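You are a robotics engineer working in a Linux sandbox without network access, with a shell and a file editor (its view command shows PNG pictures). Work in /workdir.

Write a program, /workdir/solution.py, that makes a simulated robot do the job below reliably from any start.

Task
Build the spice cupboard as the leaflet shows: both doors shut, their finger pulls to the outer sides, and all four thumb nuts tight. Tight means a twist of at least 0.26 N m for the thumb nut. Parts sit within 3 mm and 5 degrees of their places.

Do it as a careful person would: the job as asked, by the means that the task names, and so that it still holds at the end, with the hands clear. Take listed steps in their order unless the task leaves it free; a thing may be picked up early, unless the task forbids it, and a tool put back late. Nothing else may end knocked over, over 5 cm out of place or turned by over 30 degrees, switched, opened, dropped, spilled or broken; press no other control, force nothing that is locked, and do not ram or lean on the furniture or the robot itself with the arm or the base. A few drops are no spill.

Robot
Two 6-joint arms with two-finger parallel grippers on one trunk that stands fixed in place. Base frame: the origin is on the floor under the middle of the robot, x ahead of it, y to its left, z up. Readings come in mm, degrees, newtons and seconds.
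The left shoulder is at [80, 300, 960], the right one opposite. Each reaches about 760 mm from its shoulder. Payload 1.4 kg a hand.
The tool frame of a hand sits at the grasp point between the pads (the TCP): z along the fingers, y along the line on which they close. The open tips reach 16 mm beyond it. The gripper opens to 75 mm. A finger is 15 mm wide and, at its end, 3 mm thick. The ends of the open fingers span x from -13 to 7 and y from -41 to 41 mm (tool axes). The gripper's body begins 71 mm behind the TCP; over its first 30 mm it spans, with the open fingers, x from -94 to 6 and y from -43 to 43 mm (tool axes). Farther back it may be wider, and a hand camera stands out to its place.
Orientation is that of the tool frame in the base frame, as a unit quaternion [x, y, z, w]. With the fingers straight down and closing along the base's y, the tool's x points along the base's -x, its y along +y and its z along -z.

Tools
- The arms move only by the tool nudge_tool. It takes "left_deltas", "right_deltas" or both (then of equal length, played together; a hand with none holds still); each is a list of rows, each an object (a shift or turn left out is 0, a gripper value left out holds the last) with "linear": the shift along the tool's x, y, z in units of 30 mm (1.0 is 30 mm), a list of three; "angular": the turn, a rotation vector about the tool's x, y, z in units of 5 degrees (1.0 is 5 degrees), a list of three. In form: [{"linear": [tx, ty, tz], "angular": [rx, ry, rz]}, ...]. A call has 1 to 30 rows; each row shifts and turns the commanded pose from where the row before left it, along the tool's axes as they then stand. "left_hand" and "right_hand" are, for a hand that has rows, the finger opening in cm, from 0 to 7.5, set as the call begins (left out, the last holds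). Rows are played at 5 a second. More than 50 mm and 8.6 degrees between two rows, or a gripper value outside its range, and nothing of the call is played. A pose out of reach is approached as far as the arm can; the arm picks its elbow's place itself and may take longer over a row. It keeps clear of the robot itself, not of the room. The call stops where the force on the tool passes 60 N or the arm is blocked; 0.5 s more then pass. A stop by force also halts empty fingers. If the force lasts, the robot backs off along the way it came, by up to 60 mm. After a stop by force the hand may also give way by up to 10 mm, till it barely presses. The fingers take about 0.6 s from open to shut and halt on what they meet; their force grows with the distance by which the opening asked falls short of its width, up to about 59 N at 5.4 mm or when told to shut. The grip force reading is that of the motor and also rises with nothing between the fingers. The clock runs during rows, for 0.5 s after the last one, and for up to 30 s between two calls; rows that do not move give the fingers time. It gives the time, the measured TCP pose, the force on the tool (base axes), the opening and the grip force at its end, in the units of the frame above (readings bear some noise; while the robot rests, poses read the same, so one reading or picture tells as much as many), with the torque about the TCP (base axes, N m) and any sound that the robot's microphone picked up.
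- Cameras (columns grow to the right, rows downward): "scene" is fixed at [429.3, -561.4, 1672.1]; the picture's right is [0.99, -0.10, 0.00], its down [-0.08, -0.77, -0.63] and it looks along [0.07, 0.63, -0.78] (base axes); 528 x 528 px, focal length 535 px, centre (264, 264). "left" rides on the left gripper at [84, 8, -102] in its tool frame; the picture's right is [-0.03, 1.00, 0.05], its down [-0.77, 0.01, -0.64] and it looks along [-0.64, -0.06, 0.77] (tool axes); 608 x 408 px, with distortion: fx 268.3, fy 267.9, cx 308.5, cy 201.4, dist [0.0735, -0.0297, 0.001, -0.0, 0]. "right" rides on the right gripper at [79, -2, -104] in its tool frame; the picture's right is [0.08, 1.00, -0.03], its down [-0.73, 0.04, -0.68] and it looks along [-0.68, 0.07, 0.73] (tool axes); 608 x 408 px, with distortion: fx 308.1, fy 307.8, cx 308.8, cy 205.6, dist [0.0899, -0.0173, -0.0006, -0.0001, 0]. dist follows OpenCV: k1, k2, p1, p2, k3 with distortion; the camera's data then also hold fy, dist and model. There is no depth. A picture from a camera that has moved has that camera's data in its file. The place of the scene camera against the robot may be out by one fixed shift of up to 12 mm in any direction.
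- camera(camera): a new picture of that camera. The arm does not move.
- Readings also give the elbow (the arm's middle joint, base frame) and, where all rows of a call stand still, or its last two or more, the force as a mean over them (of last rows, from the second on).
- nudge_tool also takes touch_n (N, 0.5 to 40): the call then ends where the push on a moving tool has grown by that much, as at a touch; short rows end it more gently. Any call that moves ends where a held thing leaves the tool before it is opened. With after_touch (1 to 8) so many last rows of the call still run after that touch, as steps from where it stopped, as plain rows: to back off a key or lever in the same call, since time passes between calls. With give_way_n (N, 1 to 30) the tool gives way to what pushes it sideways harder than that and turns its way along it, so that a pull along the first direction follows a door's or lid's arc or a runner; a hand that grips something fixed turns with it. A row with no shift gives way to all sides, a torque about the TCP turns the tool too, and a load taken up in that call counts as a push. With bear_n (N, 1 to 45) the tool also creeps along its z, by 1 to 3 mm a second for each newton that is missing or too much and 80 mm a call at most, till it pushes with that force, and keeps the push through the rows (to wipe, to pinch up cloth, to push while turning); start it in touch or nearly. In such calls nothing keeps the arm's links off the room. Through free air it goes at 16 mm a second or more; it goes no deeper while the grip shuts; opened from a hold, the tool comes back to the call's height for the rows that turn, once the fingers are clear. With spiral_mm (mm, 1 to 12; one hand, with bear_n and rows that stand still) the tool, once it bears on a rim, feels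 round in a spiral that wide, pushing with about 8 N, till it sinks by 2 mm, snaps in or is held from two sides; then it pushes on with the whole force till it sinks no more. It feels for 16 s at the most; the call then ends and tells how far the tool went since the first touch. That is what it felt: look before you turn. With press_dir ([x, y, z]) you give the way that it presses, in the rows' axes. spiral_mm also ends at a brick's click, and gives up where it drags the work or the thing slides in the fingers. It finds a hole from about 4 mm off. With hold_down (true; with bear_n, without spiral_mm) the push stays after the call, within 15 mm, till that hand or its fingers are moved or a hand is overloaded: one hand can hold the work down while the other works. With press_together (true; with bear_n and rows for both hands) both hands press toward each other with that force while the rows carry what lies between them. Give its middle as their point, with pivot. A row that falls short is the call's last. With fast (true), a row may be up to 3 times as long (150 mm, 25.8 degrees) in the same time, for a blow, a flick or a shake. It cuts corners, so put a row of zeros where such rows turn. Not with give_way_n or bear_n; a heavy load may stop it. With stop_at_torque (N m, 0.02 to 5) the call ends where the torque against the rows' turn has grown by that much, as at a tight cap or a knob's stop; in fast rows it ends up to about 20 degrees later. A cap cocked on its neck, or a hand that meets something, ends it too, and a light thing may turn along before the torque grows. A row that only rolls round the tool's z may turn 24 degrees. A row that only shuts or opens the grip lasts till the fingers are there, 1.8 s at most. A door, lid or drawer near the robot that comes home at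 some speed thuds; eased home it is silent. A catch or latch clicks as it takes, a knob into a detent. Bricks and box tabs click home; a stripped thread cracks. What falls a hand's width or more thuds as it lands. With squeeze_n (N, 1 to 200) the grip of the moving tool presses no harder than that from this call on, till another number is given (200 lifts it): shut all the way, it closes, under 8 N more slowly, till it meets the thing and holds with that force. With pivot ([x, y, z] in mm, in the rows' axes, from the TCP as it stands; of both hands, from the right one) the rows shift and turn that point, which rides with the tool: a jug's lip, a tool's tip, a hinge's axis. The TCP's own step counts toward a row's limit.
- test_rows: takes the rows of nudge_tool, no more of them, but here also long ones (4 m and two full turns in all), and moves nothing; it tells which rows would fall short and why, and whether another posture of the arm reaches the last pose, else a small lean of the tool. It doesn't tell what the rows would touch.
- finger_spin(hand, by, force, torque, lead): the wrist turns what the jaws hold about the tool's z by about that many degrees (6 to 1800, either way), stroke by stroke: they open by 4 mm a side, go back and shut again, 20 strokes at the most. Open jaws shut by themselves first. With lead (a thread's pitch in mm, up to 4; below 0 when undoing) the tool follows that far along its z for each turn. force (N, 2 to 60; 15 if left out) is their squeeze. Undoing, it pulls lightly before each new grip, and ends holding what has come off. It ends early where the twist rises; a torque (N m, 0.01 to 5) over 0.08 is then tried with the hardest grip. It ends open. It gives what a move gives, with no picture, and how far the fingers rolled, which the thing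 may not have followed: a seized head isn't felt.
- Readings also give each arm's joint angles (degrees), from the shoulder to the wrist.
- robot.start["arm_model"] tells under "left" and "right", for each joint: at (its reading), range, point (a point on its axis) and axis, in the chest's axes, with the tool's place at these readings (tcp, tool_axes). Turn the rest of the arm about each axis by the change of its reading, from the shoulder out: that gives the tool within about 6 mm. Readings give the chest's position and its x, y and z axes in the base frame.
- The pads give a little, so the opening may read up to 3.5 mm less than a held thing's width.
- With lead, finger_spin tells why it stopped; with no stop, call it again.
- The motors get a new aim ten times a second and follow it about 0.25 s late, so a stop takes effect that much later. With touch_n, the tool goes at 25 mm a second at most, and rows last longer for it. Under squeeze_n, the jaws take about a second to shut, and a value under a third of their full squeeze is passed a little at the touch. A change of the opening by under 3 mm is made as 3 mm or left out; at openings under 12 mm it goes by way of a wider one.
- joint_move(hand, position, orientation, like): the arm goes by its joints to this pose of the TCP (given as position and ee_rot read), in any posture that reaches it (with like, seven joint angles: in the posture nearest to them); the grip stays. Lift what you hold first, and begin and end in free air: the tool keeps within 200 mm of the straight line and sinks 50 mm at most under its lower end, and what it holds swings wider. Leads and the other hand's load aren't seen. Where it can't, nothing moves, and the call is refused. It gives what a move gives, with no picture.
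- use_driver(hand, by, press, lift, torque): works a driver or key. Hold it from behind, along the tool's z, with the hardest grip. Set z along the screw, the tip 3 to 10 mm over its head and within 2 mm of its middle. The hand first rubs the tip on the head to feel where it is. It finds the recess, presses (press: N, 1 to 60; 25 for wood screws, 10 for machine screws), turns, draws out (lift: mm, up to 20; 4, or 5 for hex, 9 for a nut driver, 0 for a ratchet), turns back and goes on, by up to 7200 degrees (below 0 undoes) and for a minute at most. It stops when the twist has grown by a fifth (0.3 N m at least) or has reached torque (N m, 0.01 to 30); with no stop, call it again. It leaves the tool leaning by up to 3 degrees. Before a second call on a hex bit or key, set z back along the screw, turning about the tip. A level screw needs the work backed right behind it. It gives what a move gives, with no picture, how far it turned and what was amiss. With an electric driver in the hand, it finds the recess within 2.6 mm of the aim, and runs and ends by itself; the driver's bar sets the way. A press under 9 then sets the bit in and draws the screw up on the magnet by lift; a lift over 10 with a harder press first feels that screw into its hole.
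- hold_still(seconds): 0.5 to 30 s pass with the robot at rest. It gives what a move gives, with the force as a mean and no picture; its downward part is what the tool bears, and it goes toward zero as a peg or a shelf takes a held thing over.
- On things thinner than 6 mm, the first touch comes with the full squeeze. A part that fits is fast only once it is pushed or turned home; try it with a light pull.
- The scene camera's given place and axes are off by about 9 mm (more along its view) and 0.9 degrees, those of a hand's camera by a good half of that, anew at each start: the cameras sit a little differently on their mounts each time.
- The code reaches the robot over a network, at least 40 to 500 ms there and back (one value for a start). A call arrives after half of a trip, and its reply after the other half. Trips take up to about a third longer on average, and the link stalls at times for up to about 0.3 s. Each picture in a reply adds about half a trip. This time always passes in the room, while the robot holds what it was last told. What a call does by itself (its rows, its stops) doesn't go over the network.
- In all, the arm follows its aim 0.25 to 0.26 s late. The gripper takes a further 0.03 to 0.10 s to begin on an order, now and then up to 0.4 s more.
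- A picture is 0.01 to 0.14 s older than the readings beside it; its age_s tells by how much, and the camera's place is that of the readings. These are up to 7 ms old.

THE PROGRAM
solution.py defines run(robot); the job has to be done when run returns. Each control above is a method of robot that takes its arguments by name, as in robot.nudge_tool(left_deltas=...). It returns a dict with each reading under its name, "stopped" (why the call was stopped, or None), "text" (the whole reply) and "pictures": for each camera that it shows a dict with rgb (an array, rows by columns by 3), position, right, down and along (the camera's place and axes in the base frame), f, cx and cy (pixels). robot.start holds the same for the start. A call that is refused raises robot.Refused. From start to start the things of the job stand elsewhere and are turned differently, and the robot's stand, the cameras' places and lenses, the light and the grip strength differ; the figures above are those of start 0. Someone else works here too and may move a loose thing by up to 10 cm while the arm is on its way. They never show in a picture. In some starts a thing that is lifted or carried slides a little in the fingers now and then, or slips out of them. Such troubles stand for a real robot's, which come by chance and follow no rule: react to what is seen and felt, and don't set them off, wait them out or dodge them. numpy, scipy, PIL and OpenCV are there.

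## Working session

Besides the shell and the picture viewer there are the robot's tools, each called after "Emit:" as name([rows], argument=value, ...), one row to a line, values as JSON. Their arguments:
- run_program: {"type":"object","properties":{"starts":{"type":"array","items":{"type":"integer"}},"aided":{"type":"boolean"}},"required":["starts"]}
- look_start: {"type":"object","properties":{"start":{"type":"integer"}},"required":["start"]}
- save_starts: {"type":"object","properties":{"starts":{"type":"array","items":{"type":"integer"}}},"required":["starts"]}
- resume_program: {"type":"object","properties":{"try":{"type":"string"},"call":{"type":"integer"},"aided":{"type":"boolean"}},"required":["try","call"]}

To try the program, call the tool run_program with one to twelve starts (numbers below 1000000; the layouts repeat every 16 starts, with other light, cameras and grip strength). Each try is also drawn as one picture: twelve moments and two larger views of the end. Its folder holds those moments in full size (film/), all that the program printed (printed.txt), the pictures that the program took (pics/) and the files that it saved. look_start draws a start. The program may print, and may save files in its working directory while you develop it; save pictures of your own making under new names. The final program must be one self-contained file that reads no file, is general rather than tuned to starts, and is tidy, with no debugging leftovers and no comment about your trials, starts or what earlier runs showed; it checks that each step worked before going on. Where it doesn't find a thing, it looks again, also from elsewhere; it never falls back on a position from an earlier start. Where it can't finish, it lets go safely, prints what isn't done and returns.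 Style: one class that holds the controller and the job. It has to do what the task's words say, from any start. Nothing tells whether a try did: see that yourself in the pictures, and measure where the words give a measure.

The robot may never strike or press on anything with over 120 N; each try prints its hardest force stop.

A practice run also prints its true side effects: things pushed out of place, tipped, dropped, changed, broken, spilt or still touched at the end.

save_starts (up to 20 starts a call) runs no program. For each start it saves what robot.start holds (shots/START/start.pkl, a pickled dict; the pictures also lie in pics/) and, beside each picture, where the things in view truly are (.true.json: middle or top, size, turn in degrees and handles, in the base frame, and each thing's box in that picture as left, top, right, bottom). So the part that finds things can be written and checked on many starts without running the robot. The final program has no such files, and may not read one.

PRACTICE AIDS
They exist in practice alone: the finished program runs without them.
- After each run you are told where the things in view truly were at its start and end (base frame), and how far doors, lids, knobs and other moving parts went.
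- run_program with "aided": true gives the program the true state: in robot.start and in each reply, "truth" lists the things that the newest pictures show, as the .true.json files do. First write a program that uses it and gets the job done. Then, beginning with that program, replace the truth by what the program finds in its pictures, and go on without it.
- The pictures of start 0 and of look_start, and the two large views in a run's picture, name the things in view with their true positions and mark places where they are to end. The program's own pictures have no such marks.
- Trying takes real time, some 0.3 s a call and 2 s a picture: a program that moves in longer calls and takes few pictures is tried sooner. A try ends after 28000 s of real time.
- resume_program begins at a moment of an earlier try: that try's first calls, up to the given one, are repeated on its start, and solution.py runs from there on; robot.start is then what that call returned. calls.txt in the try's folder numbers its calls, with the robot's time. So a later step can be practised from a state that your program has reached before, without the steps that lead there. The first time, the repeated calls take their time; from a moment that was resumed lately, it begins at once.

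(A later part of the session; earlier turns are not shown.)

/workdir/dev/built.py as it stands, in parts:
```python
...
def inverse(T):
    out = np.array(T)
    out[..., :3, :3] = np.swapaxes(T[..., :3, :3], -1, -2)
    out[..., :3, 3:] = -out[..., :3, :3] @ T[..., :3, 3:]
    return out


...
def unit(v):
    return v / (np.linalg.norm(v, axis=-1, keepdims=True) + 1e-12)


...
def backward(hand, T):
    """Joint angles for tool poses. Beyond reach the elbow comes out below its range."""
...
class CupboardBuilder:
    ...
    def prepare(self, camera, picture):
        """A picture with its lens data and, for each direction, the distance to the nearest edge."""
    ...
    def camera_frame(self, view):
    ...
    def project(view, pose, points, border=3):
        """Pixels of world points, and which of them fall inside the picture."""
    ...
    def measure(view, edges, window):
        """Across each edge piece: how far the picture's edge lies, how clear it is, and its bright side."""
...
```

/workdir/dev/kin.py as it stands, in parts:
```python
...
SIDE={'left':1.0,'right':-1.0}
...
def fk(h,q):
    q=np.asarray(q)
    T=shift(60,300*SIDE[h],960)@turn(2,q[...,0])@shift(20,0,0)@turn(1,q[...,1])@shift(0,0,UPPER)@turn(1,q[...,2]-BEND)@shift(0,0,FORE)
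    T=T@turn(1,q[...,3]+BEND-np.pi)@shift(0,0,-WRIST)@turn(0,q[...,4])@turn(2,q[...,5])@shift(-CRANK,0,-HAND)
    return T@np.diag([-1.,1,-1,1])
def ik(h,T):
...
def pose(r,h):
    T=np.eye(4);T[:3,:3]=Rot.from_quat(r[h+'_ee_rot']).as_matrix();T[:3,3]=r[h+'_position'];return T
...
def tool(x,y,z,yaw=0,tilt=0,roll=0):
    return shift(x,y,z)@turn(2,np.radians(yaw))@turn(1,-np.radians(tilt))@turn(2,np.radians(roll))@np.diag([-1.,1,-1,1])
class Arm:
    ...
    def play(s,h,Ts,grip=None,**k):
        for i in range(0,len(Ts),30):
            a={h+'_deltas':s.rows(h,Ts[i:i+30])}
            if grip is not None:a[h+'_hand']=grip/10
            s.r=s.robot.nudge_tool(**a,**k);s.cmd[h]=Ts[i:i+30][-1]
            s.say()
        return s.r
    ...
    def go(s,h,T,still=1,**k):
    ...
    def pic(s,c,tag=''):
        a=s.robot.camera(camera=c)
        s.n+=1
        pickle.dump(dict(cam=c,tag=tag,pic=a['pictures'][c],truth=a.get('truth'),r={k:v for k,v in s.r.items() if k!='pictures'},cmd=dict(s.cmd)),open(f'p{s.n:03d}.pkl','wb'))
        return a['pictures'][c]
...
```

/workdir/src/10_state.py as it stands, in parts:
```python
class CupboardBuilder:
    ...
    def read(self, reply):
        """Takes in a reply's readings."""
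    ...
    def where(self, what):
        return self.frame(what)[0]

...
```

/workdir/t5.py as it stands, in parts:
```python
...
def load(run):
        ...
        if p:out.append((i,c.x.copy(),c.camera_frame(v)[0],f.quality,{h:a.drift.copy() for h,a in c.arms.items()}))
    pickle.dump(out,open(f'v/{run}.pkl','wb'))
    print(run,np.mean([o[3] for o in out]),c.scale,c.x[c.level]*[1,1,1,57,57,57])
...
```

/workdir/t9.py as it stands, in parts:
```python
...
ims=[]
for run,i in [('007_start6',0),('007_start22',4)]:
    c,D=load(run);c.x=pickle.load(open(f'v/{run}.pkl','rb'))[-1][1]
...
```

View /workdir/v/a.png

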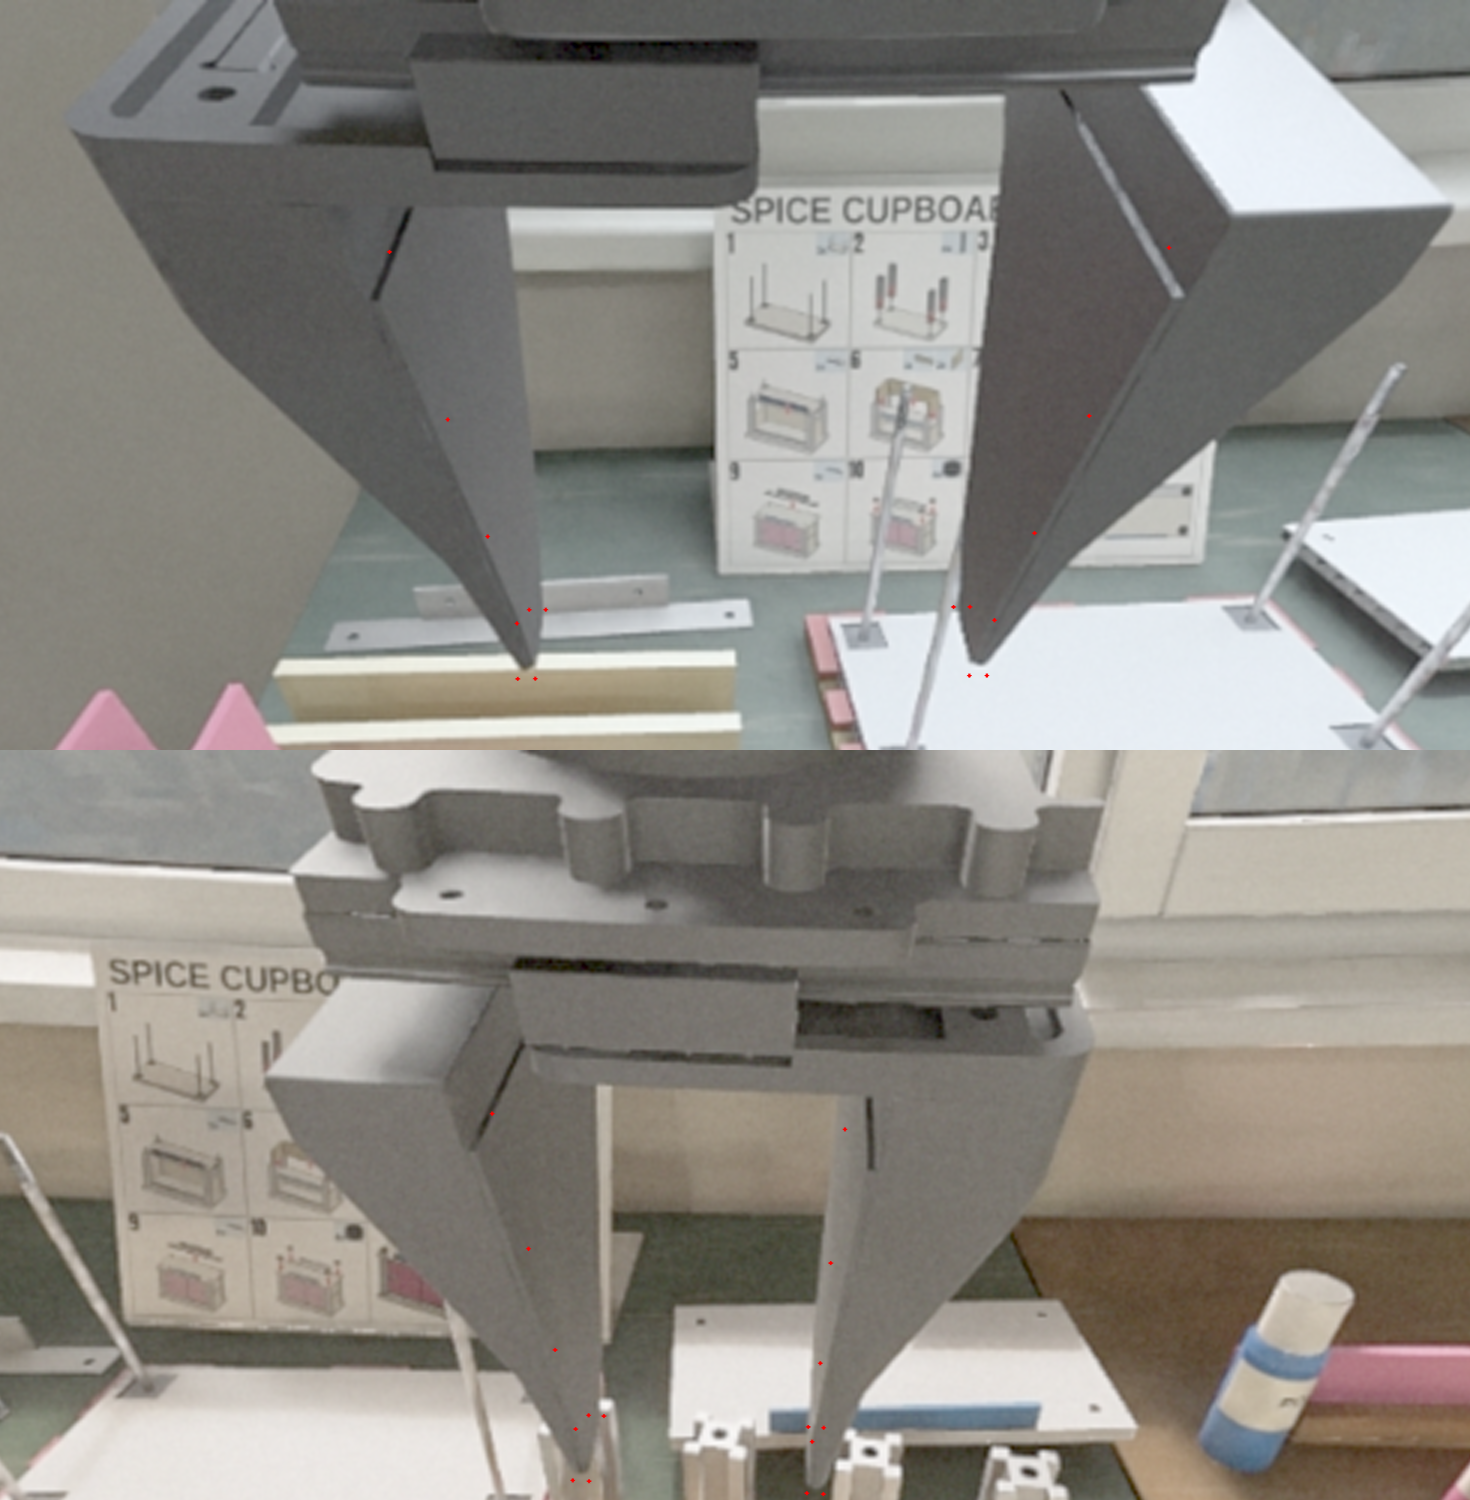

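```bash
cd /workdir && cat > t10.py <<'E'
from t5 import *
from scipy.optimize import least_squares
V=[]
for run in('007_start6','007_start22','007_start38'):
    c,D=load(run);c.x=pickle.load(open(f'v/{run}.pkl','rb'))[-1][1]
    for i in [0,1,2,3,4,5,10,20,70,80]:
        d=D[i];c.read(d['r']);v=c.prepare(d['cam'],d['pic']);h=d['cam']
        V.append((v,inverse(c.where(h))@c.camera_frame(v)[0],c.arms[h].opening,len(V)//10*2+(h=='right')))
L=np.array([[(6,2.6,13),(6,6,-13)],[(6,8,-20),(6,21,-44)],[(-16,1,7),(-55,2,-32)],[(6,.4,15.5),(6,1.8,15.5)]],float)
def pts(L,v,C,o,dm):
    t=(np.arange(10)+.5)/10
    P=(L[:,:1]+(L[:,1:]-L[:,:1])*t[:,None]).reshape(-1,3);Q=P+np.repeat(L[:,1]-L[:,0],10,0)/20
    f=lambda P:np.concatenate([c.project(v,C,(P+(0,o/2,0))*(1,s,1)+dm)[0] for s in(1,-1)])
    p=f(P);s=f(Q)-p
    return Record(pixels=p,span=s,normal=unit(s)[:,::-1]*(-1,1))
x=np.zeros(L.size+18)
for win in(3,3,2,2,1.5,1):
    M=[]
    for v,C,o,k in V:
        e=pts(L+x[:24].reshape(L.shape),v,C,o,x[24+3*k:27+3*k]);off,cl,br=c.measure(v,e,win)
        w=cl*(abs(off)<5);w=w*np.tile(np.repeat([1,1,o>60,.5],10),2)
        M.append((e.pixels+e.normal*off[:,None],e.normal,w))
    def res(x):return np.r_[np.concatenate([((pts(L+x[:24].reshape(L.shape),v,C,o,x[24+3*k:27+3*k]).pixels-p)*n).sum(1)*w for (v,C,o,k),(p,n,w) in zip(V,M)])/.3,x[:24]/1.5,x[24:]/.4]
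    x=least_squares(res,x,loss='cauchy',max_nfev=12).x
print(L+x[:24].reshape(L.shape));print(x[24:].reshape(-1,3));r=res(x)[:-42].reshape(len(V),2,4,10)*.3;print(np.sqrt(np.median(r**2,axis=(0,1,3))),r.std(axis=(0,1,3)))
E
python t10.py
```

```text
[[[  8.6    1.18  12.87]
  [  8.6    5.91 -13.02]]

 [[  8.77   8.2  -19.92]
  [  8.79  18.38 -44.28]]

 [[ -5.65  -1.61   6.84]
  [-33.31  -1.29 -32.08]]

 [[  6.2   -0.07  14.01]
  [  6.28  -0.13  11.93]]]
[[-0.58  0.17  0.29]
 [ 0.33 -0.5  -0.98]
 [-0.15  0.29  0.06]
 [-0.01 -0.4   0.07]
 [ 0.42  0.64 -0.52]
 [ 0.24 -0.81 -0.13]]
[0.27 0.23 0.   0.21] [0.59 0.5  0.19 0.47]
```

```bash
cd /workdir && python - <<'E'
s=open('t10.py').read()
s=s.replace("[[(6,2.6,13),(6,6,-13)],[(6,8,-20),(6,21,-44)],[(-16,1,7),(-55,2,-32)],[(6,.4,15.5),(6,1.8,15.5)]]","[[(6,1.6,13),(6,6,-11)],[(6,8.5,-18),(6,19,-42)],[(-11,0,9),(-44,1.5,-26)],[(6,.2,15.5),(6,1.2,15.5)]]")
s=s.replace("x[:24]/1.5","x[:24]/np.array([.02,1.5,.02]*4+[1.5,.02,1.5]*2+[.02,.02,1]*2)")
open('t10.py','w').write(s)
E
python t10.py; sed -i 's/\[.02,1.5,.02\]\*4/[1.5,1.5,.02]*4/' t10.py; python t10.py
```

```text
[[[  8.22   1.17  13.  ]
  [  8.24   5.57 -11.  ]]

 [[  8.55   7.31 -18.  ]
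  [  8.32  17.55 -42.  ]]

 [[ -2.03  -2.11   8.92]
  [-43.48   1.5  -30.86]]

 [[  6.     0.19  14.61]
  [ 14.4    1.2    1.82]]]
[[-0.3   0.16  0.43]
 [ 0.68 -0.49 -1.02]
 [ 0.1   0.27  0.17]
 [ 0.33 -0.36  0.01]
 [ 0.58  0.61 -0.37]
 [ 0.58 -0.79 -0.21]]
[0.26 0.25 0.   0.11] [0.6  0.52 0.21 0.26]
[[[  8.62   1.16  13.  ]
  [  8.61   5.56 -11.  ]]

 [[  8.93   7.29 -18.  ]
  [  8.73  17.51 -42.  ]]

 [[-10.78  -2.5   -5.39]
  [-32.39  -0.36 -26.14]]

 [[  6.     0.2   15.22]
  [  9.38   1.2    9.83]]]
[[-0.69  0.16  0.5 ]
 [ 0.25 -0.48 -0.9 ]
 [-0.21  0.28  0.12]
 [ 0.01 -0.41 -0.01]
 [ 0.21  0.59 -0.36]
 [ 0.14 -0.77 -0.1 ]]
[0.28 0.26 0.   0.12] [0.62 0.52 0.16 0.31]
```

```bash
cd /workdir && python - <<'E'
s=open('t10.py').read()
s=s.replace("[1.5,1.5,.02]*4","[.02,1.5,.02]*4").replace("L.size+18","L.size+19").replace("v,C,o,x[24+3","v,C,o*(1+x[-1]/10),x[24+3")
s=s.replace("x=least_squares(res,x,loss='cauchy',max_nfev=12).x","r=res(x);W=1/np.sqrt(1+(r/win/2)**2);W[-43:]=1;x=least_squares(lambda x:res(x)*W,x,max_nfev=5).x").replace("(3,3,2,2,1.5,1)","(3,3,3,2,2,1.5,1,.8,.6)")
s=s.replace("print(x[24:].reshape(-1,3))","print(x[24:-1].reshape(-1,3),x[-1]/10,[v[2] for v in V[:10]])").replace("[:-42]","[:-43]")
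open('t10.py','w').write(s)
E
python t10.py
```

```text
[[[  6.     1.98  13.  ]
  [  5.99   6.27 -11.  ]]

 [[  6.01   8.96 -18.  ]
  [  6.01  18.97 -42.  ]]

 [[-15.66  -0.01  10.48]
  [-45.98   1.49 -26.17]]

 [[  6.     0.2   15.02]
  [  6.     1.2   14.96]]]
[[-0.56 -0.07  0.49]
 [ 0.33 -0.3  -0.78]
 [-0.25  0.11  0.42]
 [-0.01  0.14  0.35]
 [ 0.21  0.37 -0.2 ]
 [ 0.34 -0.42 -0.33]] 0.03388493918068207 [75.1, 40.0, 0.0, 75.1, 40.0, 0.0, 0.0, 0.0, 0.0, 0.0]
[0.3  0.26 0.   0.1 ] [0.58 0.48 0.37 0.16]
```

```bash
cd /workdir && sed -i 's|o\*(1+x\[-1\]/10)|(o if o>0 else x[-1]*10)|g' t10.py && python t10.py
```

```text
[[[  5.99   3.15  13.  ]
  [  5.99   7.42 -11.  ]]

 [[  6.01  10.16 -18.  ]
  [  6.    20.21 -42.  ]]

 [[-12.18  -0.01   8.32]
  [-42.68   1.49 -28.28]]

 [[  6.     0.2   14.94]
  [  6.     1.2   15.11]]]
[[-0.45 -0.06  0.12]
 [ 0.03 -0.24 -0.53]
 [-0.21  0.1   0.14]
 [-0.09  0.12  0.23]
 [-0.14  0.28  0.1 ]
 [ 0.18 -0.37 -0.3 ]] -0.023404127835306134 [75.1, 40.0, 0.0, 75.1, 40.0, 0.0, 0.0, 0.0, 0.0, 0.0]
[0.2  0.22 0.   0.17] [0.52 0.39 0.18 0.23]
```

```bash
cd /workdir && cat > t11.py <<'E'
from t5 import *
for run in('007_start6','007_start22'):
  c,D=load(run);R={h:[] for h in SIDE}
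  for d in D[7:]:
    h=d['cam'];q0=c.arms[h].q;c.read(d['r']);q=c.arms[h].q
    R[h].append((q-q0,backward(h,d['cmd'][h])-q,q))
  for h in SIDE:
    m,l,q=np.swapaxes(R[h],0,1)/DEG
    for s in(1,-1):print(h,s,np.array([np.median(l[m[:,j]*s>3,j]) for j in range(6)]),np.array([l[m[:,j]*s>3,j].std() for j in range(6)]))
import json
from collections import defaultdict
A=defaultdict(list)
for i in range(16):
    T={}
    for f in glob.glob(f'shots/{i}/pics/*.true.json'):
        j=json.load(open(f));j=j if isinstance(j,list) else j.get('things',j)
        for t in j:T[t['name'],tuple(t['centre'])]=t
    for t in T.values():A[t['name']].append(t['centre']+[t['yaw']])
for k,v in A.items():print(k,len(v),np.min(v,0),np.max(v,0))
E
python t11.py
```

```text
left 1 [0.23 0.19 0.1  0.46 0.29 0.32] [0.17 0.26 0.32 0.26 0.16 0.22]
left -1 [-0.16 -0.34 -0.39  0.   -0.23 -0.25] [0.12 0.19 0.45 0.34 0.15 0.18]
right 1 [0.06 0.23 0.22 0.1  0.31 0.39] [0.19 0.41 0.38 0.44 0.18 0.21]
right -1 [-0.16 -0.3  -0.15 -0.16 -0.28 -0.09] [0.14 0.27 0.69 0.24 0.16 0.2 ]
left 1 [0.24 0.38 0.12 0.39 0.13 0.29] [0.1  0.39 0.29 0.32 0.18 0.14]
left -1 [ 0.01 -0.18 -0.42 -0.02 -0.28 -0.18] [0.12 0.23 0.53 0.21 0.16 0.18]
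right 1 [0.18 0.33 0.13 0.28 0.22 0.1 ] [0.18 0.36 0.3  0.43 0.16 0.16]
right -1 [ 0.02 -0.23 -0.24 -0.2  -0.23 -0.38] [0.08 0.25 0.76 0.24 0.18 0.15]
double track 16 [ 375.  139.  727. -173.] [783. 610. 746.  80.]
short plank 64 [ 225.  183.  757. -179.] [421. 521. 777. 175.]
notched shelf 16 [ 304.  -80.  734. -100.] [433. 158. 753. 115.]
long plank 32 [332. 287. 757.  73.] [594. 526. 777. 121.]
cabinet top 16 [ 550. -429.  749. -179.] [722. -56. 770. 115.]
sliding door 32 [196. 343. 789.  -7.] [435. 598. 812.  27.]
corner post 64 [ 360. -452.  793. -174.] [556. -25. 815. 109.]
hanging rail 16 [ 549.  215.  735. -132.] [785. 625. 754. 109.]
```

```bash
cd /workdir && cat > solution.py <<'E'
import sys;sys.path.insert(0,'/workdir/dev')
from kin import *
import os
def run(robot):
    sys.stdout=open('log.txt','w',buffering=1)
    a=Arm(robot);pickle.dump(robot.start,open('start.pkl','wb'))
    park={h:tool(215,400*SIDE[h],1030,30*SIDE[h],15) for h in SIDE}
    for h in SIDE:a.go(h,park[h])
    a.pic('scene')
    for h,s in SIDE.items():
        for x,y,z,yaw,tilt,roll,g in [(330,250,1010,0,10,0,75),(250,420,1010,30,0,0,6),(260,330,1010,5,-8,-50,6),(370,120,1015,-25,12,0,6),(470,430,1020,15,10,-65,6),(470,200,1020,-12,10,70,6),(500,380,1030,10,25,0,40)]:
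            a.go(h,tool(x,y*s,z,yaw*s,tilt,roll*s),grip=g);a.pic(h,'survey')
        a.go(h,park[h])
    if os.getcwd().endswith(('start48','start49')):
        h='left';T=tool(520,150,1020,-15,30);a.go(h,T);q0=ik(h,T);L=[]
        for d in np.r_[np.arange(0,1.5,.1),np.arange(1.5,-1.5,-.1),np.arange(-1.5,0.05,.1)]:
            a.play(h,[fk(h,q0+np.radians(d)*np.array([1,1,-1,1,1,1]))]);L.append((d,np.degrees(ik(h,pose(a.r,h))-q0)*[1,1,-1,1,1,1],a.r[h+'_ft_force']))
        pickle.dump(L,open('stair.pkl','wb'))
E
```

```text
(no output)
```

Emit:
run_program(starts=[48,49,50,51,52,53,54,55], aided=true)

```text
start 48: the program ran to its end; ended at 104 s after 93 calls; force stops 0; side effects: none; picture: runs/008_start48/film.png
truly, at the start (base frame, mm): double track middle [559.0, 469.0, 739.0], turned -82.0 degrees; short plank middle [344.0, 441.0, 769.0], turned -165.0 degrees; short plank middle [355.0, 402.0, 769.0], turned -165.0 degrees; short plank middle [366.0, 363.0, 769.0], turned -165.0 degrees; notched shelf middle [433.0, 91.0, 746.0], turned -72.0 degrees; short plank middle [376.0, 323.0, 769.0], turned -165.0 degrees; long plank middle [442.0, 456.0, 769.0], turned 91.0 degrees; long plank middle [485.0, 457.0, 769.0], turned 91.0 degrees; cabinet top middle [717.0, -167.0, 759.0], turned 10.0 degrees; sliding door middle [322.0, 523.0, 802.0], turned 15.0 degrees; sliding door middle [333.0, 484.0, 802.0], turned 15.0 degrees; corner post middle [485.0, -92.0, 806.0], turned 106.0 degrees; hanging rail middle [714.0, 530.0, 747.0], turned -132.0 degrees; corner post middle [501.0, -146.0, 806.0], turned 107.0 degrees; corner post middle [517.0, -200.0, 806.0], turned 106.0 degrees; corner post middle [532.0, -254.0, 806.0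], turned 106.0 degrees
truly, at the end (base frame, mm): double track middle [559.0, 469.0, 739.0], turned -82.0 degrees; short plank middle [344.0, 441.0, 769.0], turned -165.0 degrees; short plank middle [355.0, 402.0, 769.0], turned -165.0 degrees; short plank middle [366.0, 363.0, 769.0], turned -165.0 degrees; notched shelf middle [433.0, 91.0, 746.0], turned -72.0 degrees; short plank middle [376.0, 323.0, 769.0], turned -165.0 degrees; long plank middle [442.0, 456.0, 769.0], turned 91.0 degrees; long plank middle [485.0, 457.0, 769.0], turned 91.0 degrees; cabinet top middle [717.0, -167.0, 759.0], turned 10.0 degrees; sliding door middle [322.0, 523.0, 802.0], turned 15.0 degrees; sliding door middle [333.0, 484.0, 802.0], turned 15.0 degrees; corner post middle [485.0, -92.0, 806.0], turned 106.0 degrees; hanging rail middle [714.0, 530.0, 747.0], turned -132.0 degrees; corner post middle [501.0, -146.0, 806.0], turned 107.0 degrees; corner post middle [517.0, -200.0, 806.0], turned 106.0 degrees; corner post middle [532.0, -254.0, 806.0], turned 106.0 degrees

start 49: the program ran to its end; ended at 101 s after 93 calls; force stops 0; side effects: none; picture: runs/008_start49/film.png
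truly, at the start (base frame, mm): double track middle [600.0, 339.0, 731.0], turned -90.0 degrees; short plank middle [358.0, 383.0, 763.0], turned 175.0 degrees; short plank middle [355.0, 339.0, 763.0], turned 175.0 degrees; short plank middle [351.0, 295.0, 763.0], turned 175.0 degrees; notched shelf middle [334.0, 3.0, 738.0], turned 95.0 degrees; short plank middle [347.0, 251.0, 763.0], turned 175.0 degrees; long plank middle [482.0, 362.0, 763.0], turned 74.0 degrees; long plank middle [527.0, 349.0, 763.0], turned 74.0 degrees; cabinet top middle [611.0, -419.0, 755.0], turned 64.0 degrees; sliding door middle [366.0, 475.0, 799.0], turned -5.0 degrees; sliding door middle [362.0, 431.0, 799.0], turned -5.0 degrees; corner post middle [496.0, -224.0, 803.0], turned 73.0 degrees; hanging rail middle [641.0, 341.0, 739.0], turned -91.0 degrees; corner post middle [481.0, -283.0, 803.0], turned 76.0 degrees; corner post middle [466.0, -342.0, 803.0], turned 76.0 degrees; corner post middle [451.0, -401.0, 803.0], turned 76.0 degrees
truly, at the end (base frame, mm): double track middle [600.0, 339.0, 731.0], turned -90.0 degrees; short plank middle [358.0, 383.0, 763.0], turned 175.0 degrees; short plank middle [355.0, 339.0, 763.0], turned 175.0 degrees; short plank middle [351.0, 295.0, 763.0], turned 175.0 degrees; notched shelf middle [334.0, 3.0, 738.0], turned 95.0 degrees; short plank middle [347.0, 251.0, 763.0], turned 175.0 degrees; long plank middle [482.0, 362.0, 763.0], turned 74.0 degrees; long plank middle [527.0, 349.0, 763.0], turned 74.0 degrees; cabinet top middle [611.0, -419.0, 755.0], turned 64.0 degrees; sliding door middle [366.0, 475.0, 799.0], turned -5.0 degrees; sliding door middle [362.0, 431.0, 799.0], turned -5.0 degrees; corner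 post middle [496.0, -224.0, 803.0], turned 73.0 degrees; hanging rail middle [641.0, 341.0, 739.0], turned -91.0 degrees; corner post middle [481.0, -283.0, 803.0], turned 76.0 degrees; corner post middle [466.0, -342.0, 803.0], turned 76.0 degrees; corner post middle [451.0, -401.0, 803.0], turned 76.0 degrees

start 50: the program ran to its end; ended at 50 s after 31 calls; force stops 0; side effects: none; picture: runs/008_start50/film.png
truly, at the start (base frame, mm): double track middle [738.0, 419.0, 745.0], turned -53.0 degrees; short plank middle [326.0, 416.0, 775.0], turned -170.0 degrees; short plank middle [333.0, 376.0, 775.0], turned -170.0 degrees; short plank middle [340.0, 336.0, 775.0], turned -170.0 degrees; notched shelf middle [367.0, 77.0, 752.0], turned 78.0 degrees; short plank middle [347.0, 295.0, 775.0], turned -170.0 degrees; long plank middle [470.0, 433.0, 775.0], turned 97.0 degrees; long plank middle [513.0, 438.0, 775.0], turned 97.0 degrees; cabinet top middle [594.0, -208.0, 767.0], turned -74.0 degrees; sliding door middle [312.0, 500.0, 809.0], turned 10.0 degrees; sliding door middle [319.0, 460.0, 809.0], turned 10.0 degrees; corner post middle [416.0, -161.0, 812.0], turned 102.0 degrees; hanging rail middle [590.0, 403.0, 753.0], turned -79.0 degrees; corner post middle [428.0, -216.0, 812.0], turned 15.0 degrees; corner post middle [440.0, -271.0, 812.0], turned 14.0 degrees; corner post middle [452.0, -326.0, 812.0], turned 102.0 degrees
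truly, at the end (base frame, mm): double track middle [738.0, 419.0, 745.0], turned -53.0 degrees; short plank middle [326.0, 416.0, 775.0], turned -170.0 degrees; short plank middle [333.0, 376.0, 775.0], turned -170.0 degrees; short plank middle [340.0, 336.0, 775.0], turned -170.0 degrees; notched shelf middle [367.0, 77.0, 752.0], turned 78.0 degrees; short plank middle [347.0, 295.0, 775.0], turned -170.0 degrees; long plank middle [470.0, 433.0, 775.0], turned 97.0 degrees; long plank middle [513.0, 438.0, 775.0], turned 97.0 degrees; cabinet top middle [594.0, -208.0, 767.0], turned -74.0 degrees; sliding door middle [312.0, 500.0, 809.0], turned 10.0 degrees; sliding door middle [319.0, 460.0, 809.0], turned 10.0 degrees; corner post middle [416.0, -161.0, 812.0], turned 102.0 degrees; hanging rail middle [590.0, 403.0, 753.0], turned -79.0 degrees; corner post middle [428.0, -216.0, 812.0], turned 15.0 degrees; corner post middle [440.0, -271.0, 812.0], turned 14.0 degrees; corner post middle [452.0, -326.0, 812.0], turned 102.0 degrees

start 51: the program ran to its end; ended at 60 s after 31 calls; force stops 0; side effects: none; picture: runs/008_start51/film.png
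truly, at the start (base frame, mm): double track middle [783.0, 366.0, 728.0], turned 80.0 degrees; short plank middle [319.0, 338.0, 757.0], turned 175.0 degrees; short plank middle [315.0, 298.0, 757.0], turned 175.0 degrees; short plank middle [312.0, 259.0, 757.0], turned 175.0 degrees; notched shelf middle [327.0, 2.0, 735.0], turned -100.0 degrees; short plank middle [309.0, 219.0, 757.0], turned 175.0 degrees; long plank middle [446.0, 324.0, 757.0], turned 91.0 degrees; long plank middle [487.0, 325.0, 757.0], turned 91.0 degrees; cabinet top middle [550.0, -295.0, 750.0], turned -178.0 degrees; sliding door middle [325.0, 420.0, 789.0], turned -5.0 degrees; sliding door middle [322.0, 380.0, 789.0], turned -5.0 degrees; corner post middle [372.0, -171.0, 793.0], turned 86.0 degrees; hanging rail middle [632.0, 333.0, 736.0], turned -84.0 degrees; corner post middle [368.0, -225.0, 793.0], turned 86.0 degrees; corner post middle [364.0, -280.0, 793.0], turned 86.0 degrees; corner post middle [360.0, -334.0, 793.0], turned 86.0 degrees
truly, at the end (base frame, mm): double track middle [783.0, 366.0, 728.0], turned 80.0 degrees; short plank middle [319.0, 338.0, 757.0], turned 175.0 degrees; short plank middle [315.0, 298.0, 757.0], turned 175.0 degrees; short plank middle [312.0, 259.0, 757.0], turned 175.0 degrees; notched shelf middle [327.0, 2.0, 735.0], turned -100.0 degrees; short plank middle [309.0, 219.0, 757.0], turned 175.0 degrees; long plank middle [446.0, 324.0, 757.0], turned 91.0 degrees; long plank middle [487.0, 325.0, 757.0], turned 91.0 degrees; cabinet top middle [550.0, -295.0, 750.0], turned -178.0 degrees; sliding door middle [325.0, 420.0, 789.0], turned -5.0 degrees; sliding door middle [322.0, 380.0, 789.0], turned -5.0 degrees; corner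 post middle [372.0, -171.0, 793.0], turned 86.0 degrees; hanging rail middle [632.0, 333.0, 736.0], turned -84.0 degrees; corner post middle [368.0, -225.0, 793.0], turned 86.0 degrees; corner post middle [364.0, -280.0, 793.0], turned 86.0 degrees; corner post middle [360.0, -334.0, 793.0], turned 86.0 degrees

start 52: the program ran to its end; ended at 41 s after 31 calls; force stops 0; side effects: none; picture: runs/008_start52/film.png
truly, at the start (base frame, mm): double track middle [522.0, 139.0, 731.0], turned -173.0 degrees; short plank middle [378.0, 332.0, 760.0], turned -175.0 degrees; short plank middle [381.0, 292.0, 760.0], turned -175.0 degrees; short plank middle [385.0, 252.0, 760.0], turned -175.0 degrees; notched shelf middle [372.0, -32.0, 737.0], turned -91.0 degrees; short plank middle [389.0, 212.0, 760.0], turned -175.0 degrees; long plank middle [481.0, 326.0, 760.0], turned 85.0 degrees; long plank middle [523.0, 322.0, 760.0], turned 85.0 degrees; cabinet top middle [577.0, -396.0, 755.0], turned -89.0 degrees; sliding door middle [370.0, 414.0, 793.0], turned 5.0 degrees; sliding door middle [374.0, 375.0, 793.0], turned 5.0 degrees; corner post middle [441.0, -252.0, 796.0], turned 87.0 degrees; hanging rail middle [732.0, 282.0, 738.0], turned 47.0 degrees; corner post middle [438.0, -307.0, 796.0], turned 87.0 degrees; corner post middle [435.0, -362.0, 796.0], turned 87.0 degrees; corner post middle [432.0, -417.0, 796.0], turned 87.0 degrees
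truly, at the end (base frame, mm): double track middle [522.0, 139.0, 731.0], turned -173.0 degrees; short plank middle [378.0, 332.0, 760.0], turned -175.0 degrees; short plank middle [385.0, 252.0, 760.0], turned -175.0 degrees; notched shelf middle [372.0, -32.0, 737.0], turned -91.0 degrees; short plank middle [389.0, 212.0, 760.0], turned -175.0 degrees; long plank middle [481.0, 326.0, 760.0], turned 85.0 degrees; long plank middle [523.0, 322.0, 760.0], turned 85.0 degrees; cabinet top middle [577.0, -396.0, 755.0], turned -89.0 degrees; sliding door middle [370.0, 414.0, 793.0], turned 5.0 degrees; sliding door middle [374.0, 375.0, 793.0], turned 5.0 degrees; corner post middle [441.0, -252.0, 796.0], turned 87.0 degrees; hanging rail middle [732.0, 282.0, 738.0], turned 47.0 degrees; corner post middle [438.0, -307.0, 796.0], turned 87.0 degrees; corner post middle [435.0, -362.0, 796.0], turned 87.0 degrees; corner post middle [432.0, -417.0, 796.0], turned 87.0 degrees; thumb nut middle [368.0, -242.0, 752.0], turned -142.0 degrees

start 53: the program ran to its end; ended at 40 s after 31 calls; force stops 0; side effects: none; picture: runs/008_start53/film.png
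truly, at the start (base frame, mm): double track middle [375.0, 255.0, 746.0], turned -71.0 degrees; short plank middle [225.0, 440.0, 777.0], turned -167.0 degrees; short plank middle [235.0, 398.0, 777.0], turned -167.0 degrees; short plank middle [245.0, 357.0, 777.0], turned -167.0 degrees; notched shelf middle [330.0, 126.0, 753.0], turned 115.0 degrees; short plank middle [255.0, 316.0, 777.0], turned -167.0 degrees; long plank middle [340.0, 505.0, 777.0], turned 118.0 degrees; long plank middle [380.0, 526.0, 777.0], turned 118.0 degrees; cabinet top middle [564.0, -101.0, 770.0], turned -70.0 degrees; sliding door middle [205.0, 525.0, 811.0], turned 13.0 degrees; sliding door middle [215.0, 484.0, 811.0], turned 13.0 degrees; corner post middle [414.0, -70.0, 815.0], turned -70.0 degrees; hanging rail middle [583.0, 545.0, 754.0], turned -21.0 degrees; corner post middle [433.0, -126.0, 815.0], turned 109.0 degrees; corner post middle [453.0, -181.0, 815.0], turned 21.0 degrees; corner post middle [472.0, -236.0, 815.0], turned 109.0 degrees
truly, at the end (base frame, mm): double track middle [375.0, 255.0, 746.0], turned -71.0 degrees; short plank middle [225.0, 440.0, 777.0], turned -167.0 degrees; short plank middle [235.0, 398.0, 777.0], turned -167.0 degrees; short plank middle [245.0, 357.0, 777.0], turned -167.0 degrees; notched shelf middle [330.0, 126.0, 753.0], turned 115.0 degrees; short plank middle [255.0, 316.0, 777.0], turned -167.0 degrees; long plank middle [340.0, 505.0, 777.0], turned 118.0 degrees; long plank middle [380.0, 526.0, 777.0], turned 118.0 degrees; cabinet top middle [564.0, -101.0, 770.0], turned -70.0 degrees; sliding door middle [205.0, 525.0, 811.0], turned 13.0 degrees; sliding door middle [215.0, 484.0, 811.0], turned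 13.0 degrees; corner post middle [414.0, -70.0, 815.0], turned -70.0 degrees; hanging rail middle [583.0, 545.0, 754.0], turned -21.0 degrees; corner post middle [433.0, -126.0, 815.0], turned 109.0 degrees; corner post middle [453.0, -181.0, 815.0], turned 21.0 degrees; corner post middle [472.0, -236.0, 815.0], turned 109.0 degrees

start 54: the program ran to its end; ended at 44 s after 31 calls; force stops 0; side effects: none; picture: runs/008_start54/film.png
truly, at the start (base frame, mm): double track middle [595.0, 362.0, 732.0], turned -85.0 degrees; short plank middle [397.0, 376.0, 764.0], turned -177.0 degrees; short plank middle [399.0, 332.0, 764.0], turned -177.0 degrees; short plank middle [402.0, 288.0, 764.0], turned -177.0 degrees; notched shelf middle [382.0, 72.0, 739.0], turned -99.0 degrees; short plank middle [404.0, 245.0, 764.0], turned -177.0 degrees; long plank middle [497.0, 352.0, 764.0], turned 91.0 degrees; long plank middle [543.0, 352.0, 764.0], turned 91.0 degrees; cabinet top middle [674.0, -325.0, 757.0], turned -83.0 degrees; sliding door middle [392.0, 467.0, 800.0], turned 3.0 degrees; sliding door middle [394.0, 423.0, 800.0], turned 3.0 degrees; corner post middle [470.0, -175.0, 804.0], turned 85.0 degrees; hanging rail middle [653.0, 358.0, 740.0], turned -85.0 degrees; corner post middle [464.0, -235.0, 804.0], turned 85.0 degrees; corner post middle [459.0, -296.0, 804.0], turned 85.0 degrees; corner post middle [454.0, -356.0, 804.0], turned -92.0 degrees
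truly, at the end (base frame, mm): double track middle [595.0, 362.0, 732.0], turned -85.0 degrees; short plank middle [397.0, 376.0, 764.0], turned -177.0 degrees; short plank middle [399.0, 332.0, 764.0], turned -177.0 degrees; short plank middle [402.0, 288.0, 764.0], turned -177.0 degrees; notched shelf middle [382.0, 72.0, 739.0], turned -99.0 degrees; short plank middle [404.0, 245.0, 764.0], turned -177.0 degrees; long plank middle [497.0, 352.0, 764.0], turned 91.0 degrees; long plank middle [543.0, 352.0, 764.0], turned 91.0 degrees; cabinet top middle [674.0, -325.0, 757.0], turned -83.0 degrees; sliding door middle [392.0, 467.0, 800.0], turned 3.0 degrees; sliding door middle [394.0, 423.0, 800.0], turned 3.0 degrees; corner post middle [470.0, -175.0, 804.0], turned 85.0 degrees; hanging rail middle [653.0, 358.0, 740.0], turned -85.0 degrees; corner post middle [464.0, -235.0, 804.0], turned 85.0 degrees; corner post middle [459.0, -296.0, 804.0], turned 85.0 degrees; corner post middle [454.0, -356.0, 804.0], turned -92.0 degrees

start 55: the program ran to its end; ended at 41 s after 31 calls; force stops 0; side effects: none; picture: runs/008_start55/film.png
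truly, at the start (base frame, mm): double track middle [663.0, 329.0, 735.0], turned -113.0 degrees; short plank middle [403.0, 323.0, 766.0], turned 173.0 degrees; short plank middle [398.0, 281.0, 766.0], turned 173.0 degrees; short plank middle [393.0, 239.0, 766.0], turned 173.0 degrees; notched shelf middle [381.0, -50.0, 742.0], turned 93.0 degrees; short plank middle [387.0, 197.0, 766.0], turned 173.0 degrees; long plank middle [539.0, 324.0, 766.0], turned 75.0 degrees; long plank middle [582.0, 313.0, 766.0], turned 75.0 degrees; cabinet top middle [624.0, -429.0, 758.0], turned -155.0 degrees; sliding door middle [413.0, 410.0, 801.0], turned -7.0 degrees; sliding door middle [408.0, 368.0, 801.0], turned -7.0 degrees; corner post middle [433.0, -285.0, 804.0], turned 69.0 degrees; hanging rail middle [785.0, 287.0, 743.0], turned 109.0 degrees; corner post middle [413.0, -340.0, 804.0], turned 69.0 degrees; corner post middle [392.0, -395.0, 804.0], turned 69.0 degrees; corner post middle [371.0, -449.0, 804.0], turned 69.0 degrees
truly, at the end (base frame, mm): double track middle [663.0, 329.0, 735.0], turned -113.0 degrees; short plank middle [403.0, 323.0, 766.0], turned 173.0 degrees; short plank middle [398.0, 281.0, 766.0], turned 173.0 degrees; short plank middle [393.0, 239.0, 766.0], turned 173.0 degrees; notched shelf middle [381.0, -50.0, 742.0], turned 93.0 degrees; short plank middle [387.0, 197.0, 766.0], turned 173.0 degrees; long plank middle [539.0, 324.0, 766.0], turned 75.0 degrees; long plank middle [582.0, 313.0, 766.0], turned 75.0 degrees; cabinet top middle [624.0, -429.0, 758.0], turned -155.0 degrees; sliding door middle [413.0, 410.0, 801.0], turned -7.0 degrees; sliding door middle [408.0, 368.0, 801.0], turned -7.0 degrees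; corner post middle [433.0, -285.0, 804.0], turned 69.0 degrees; hanging rail middle [785.0, 287.0, 743.0], turned 109.0 degrees; corner post middle [413.0, -340.0, 804.0], turned 69.0 degrees; corner post middle [392.0, -395.0, 804.0], turned 69.0 degrees; corner post middle [371.0, -449.0, 804.0], turned 69.0 degrees
```

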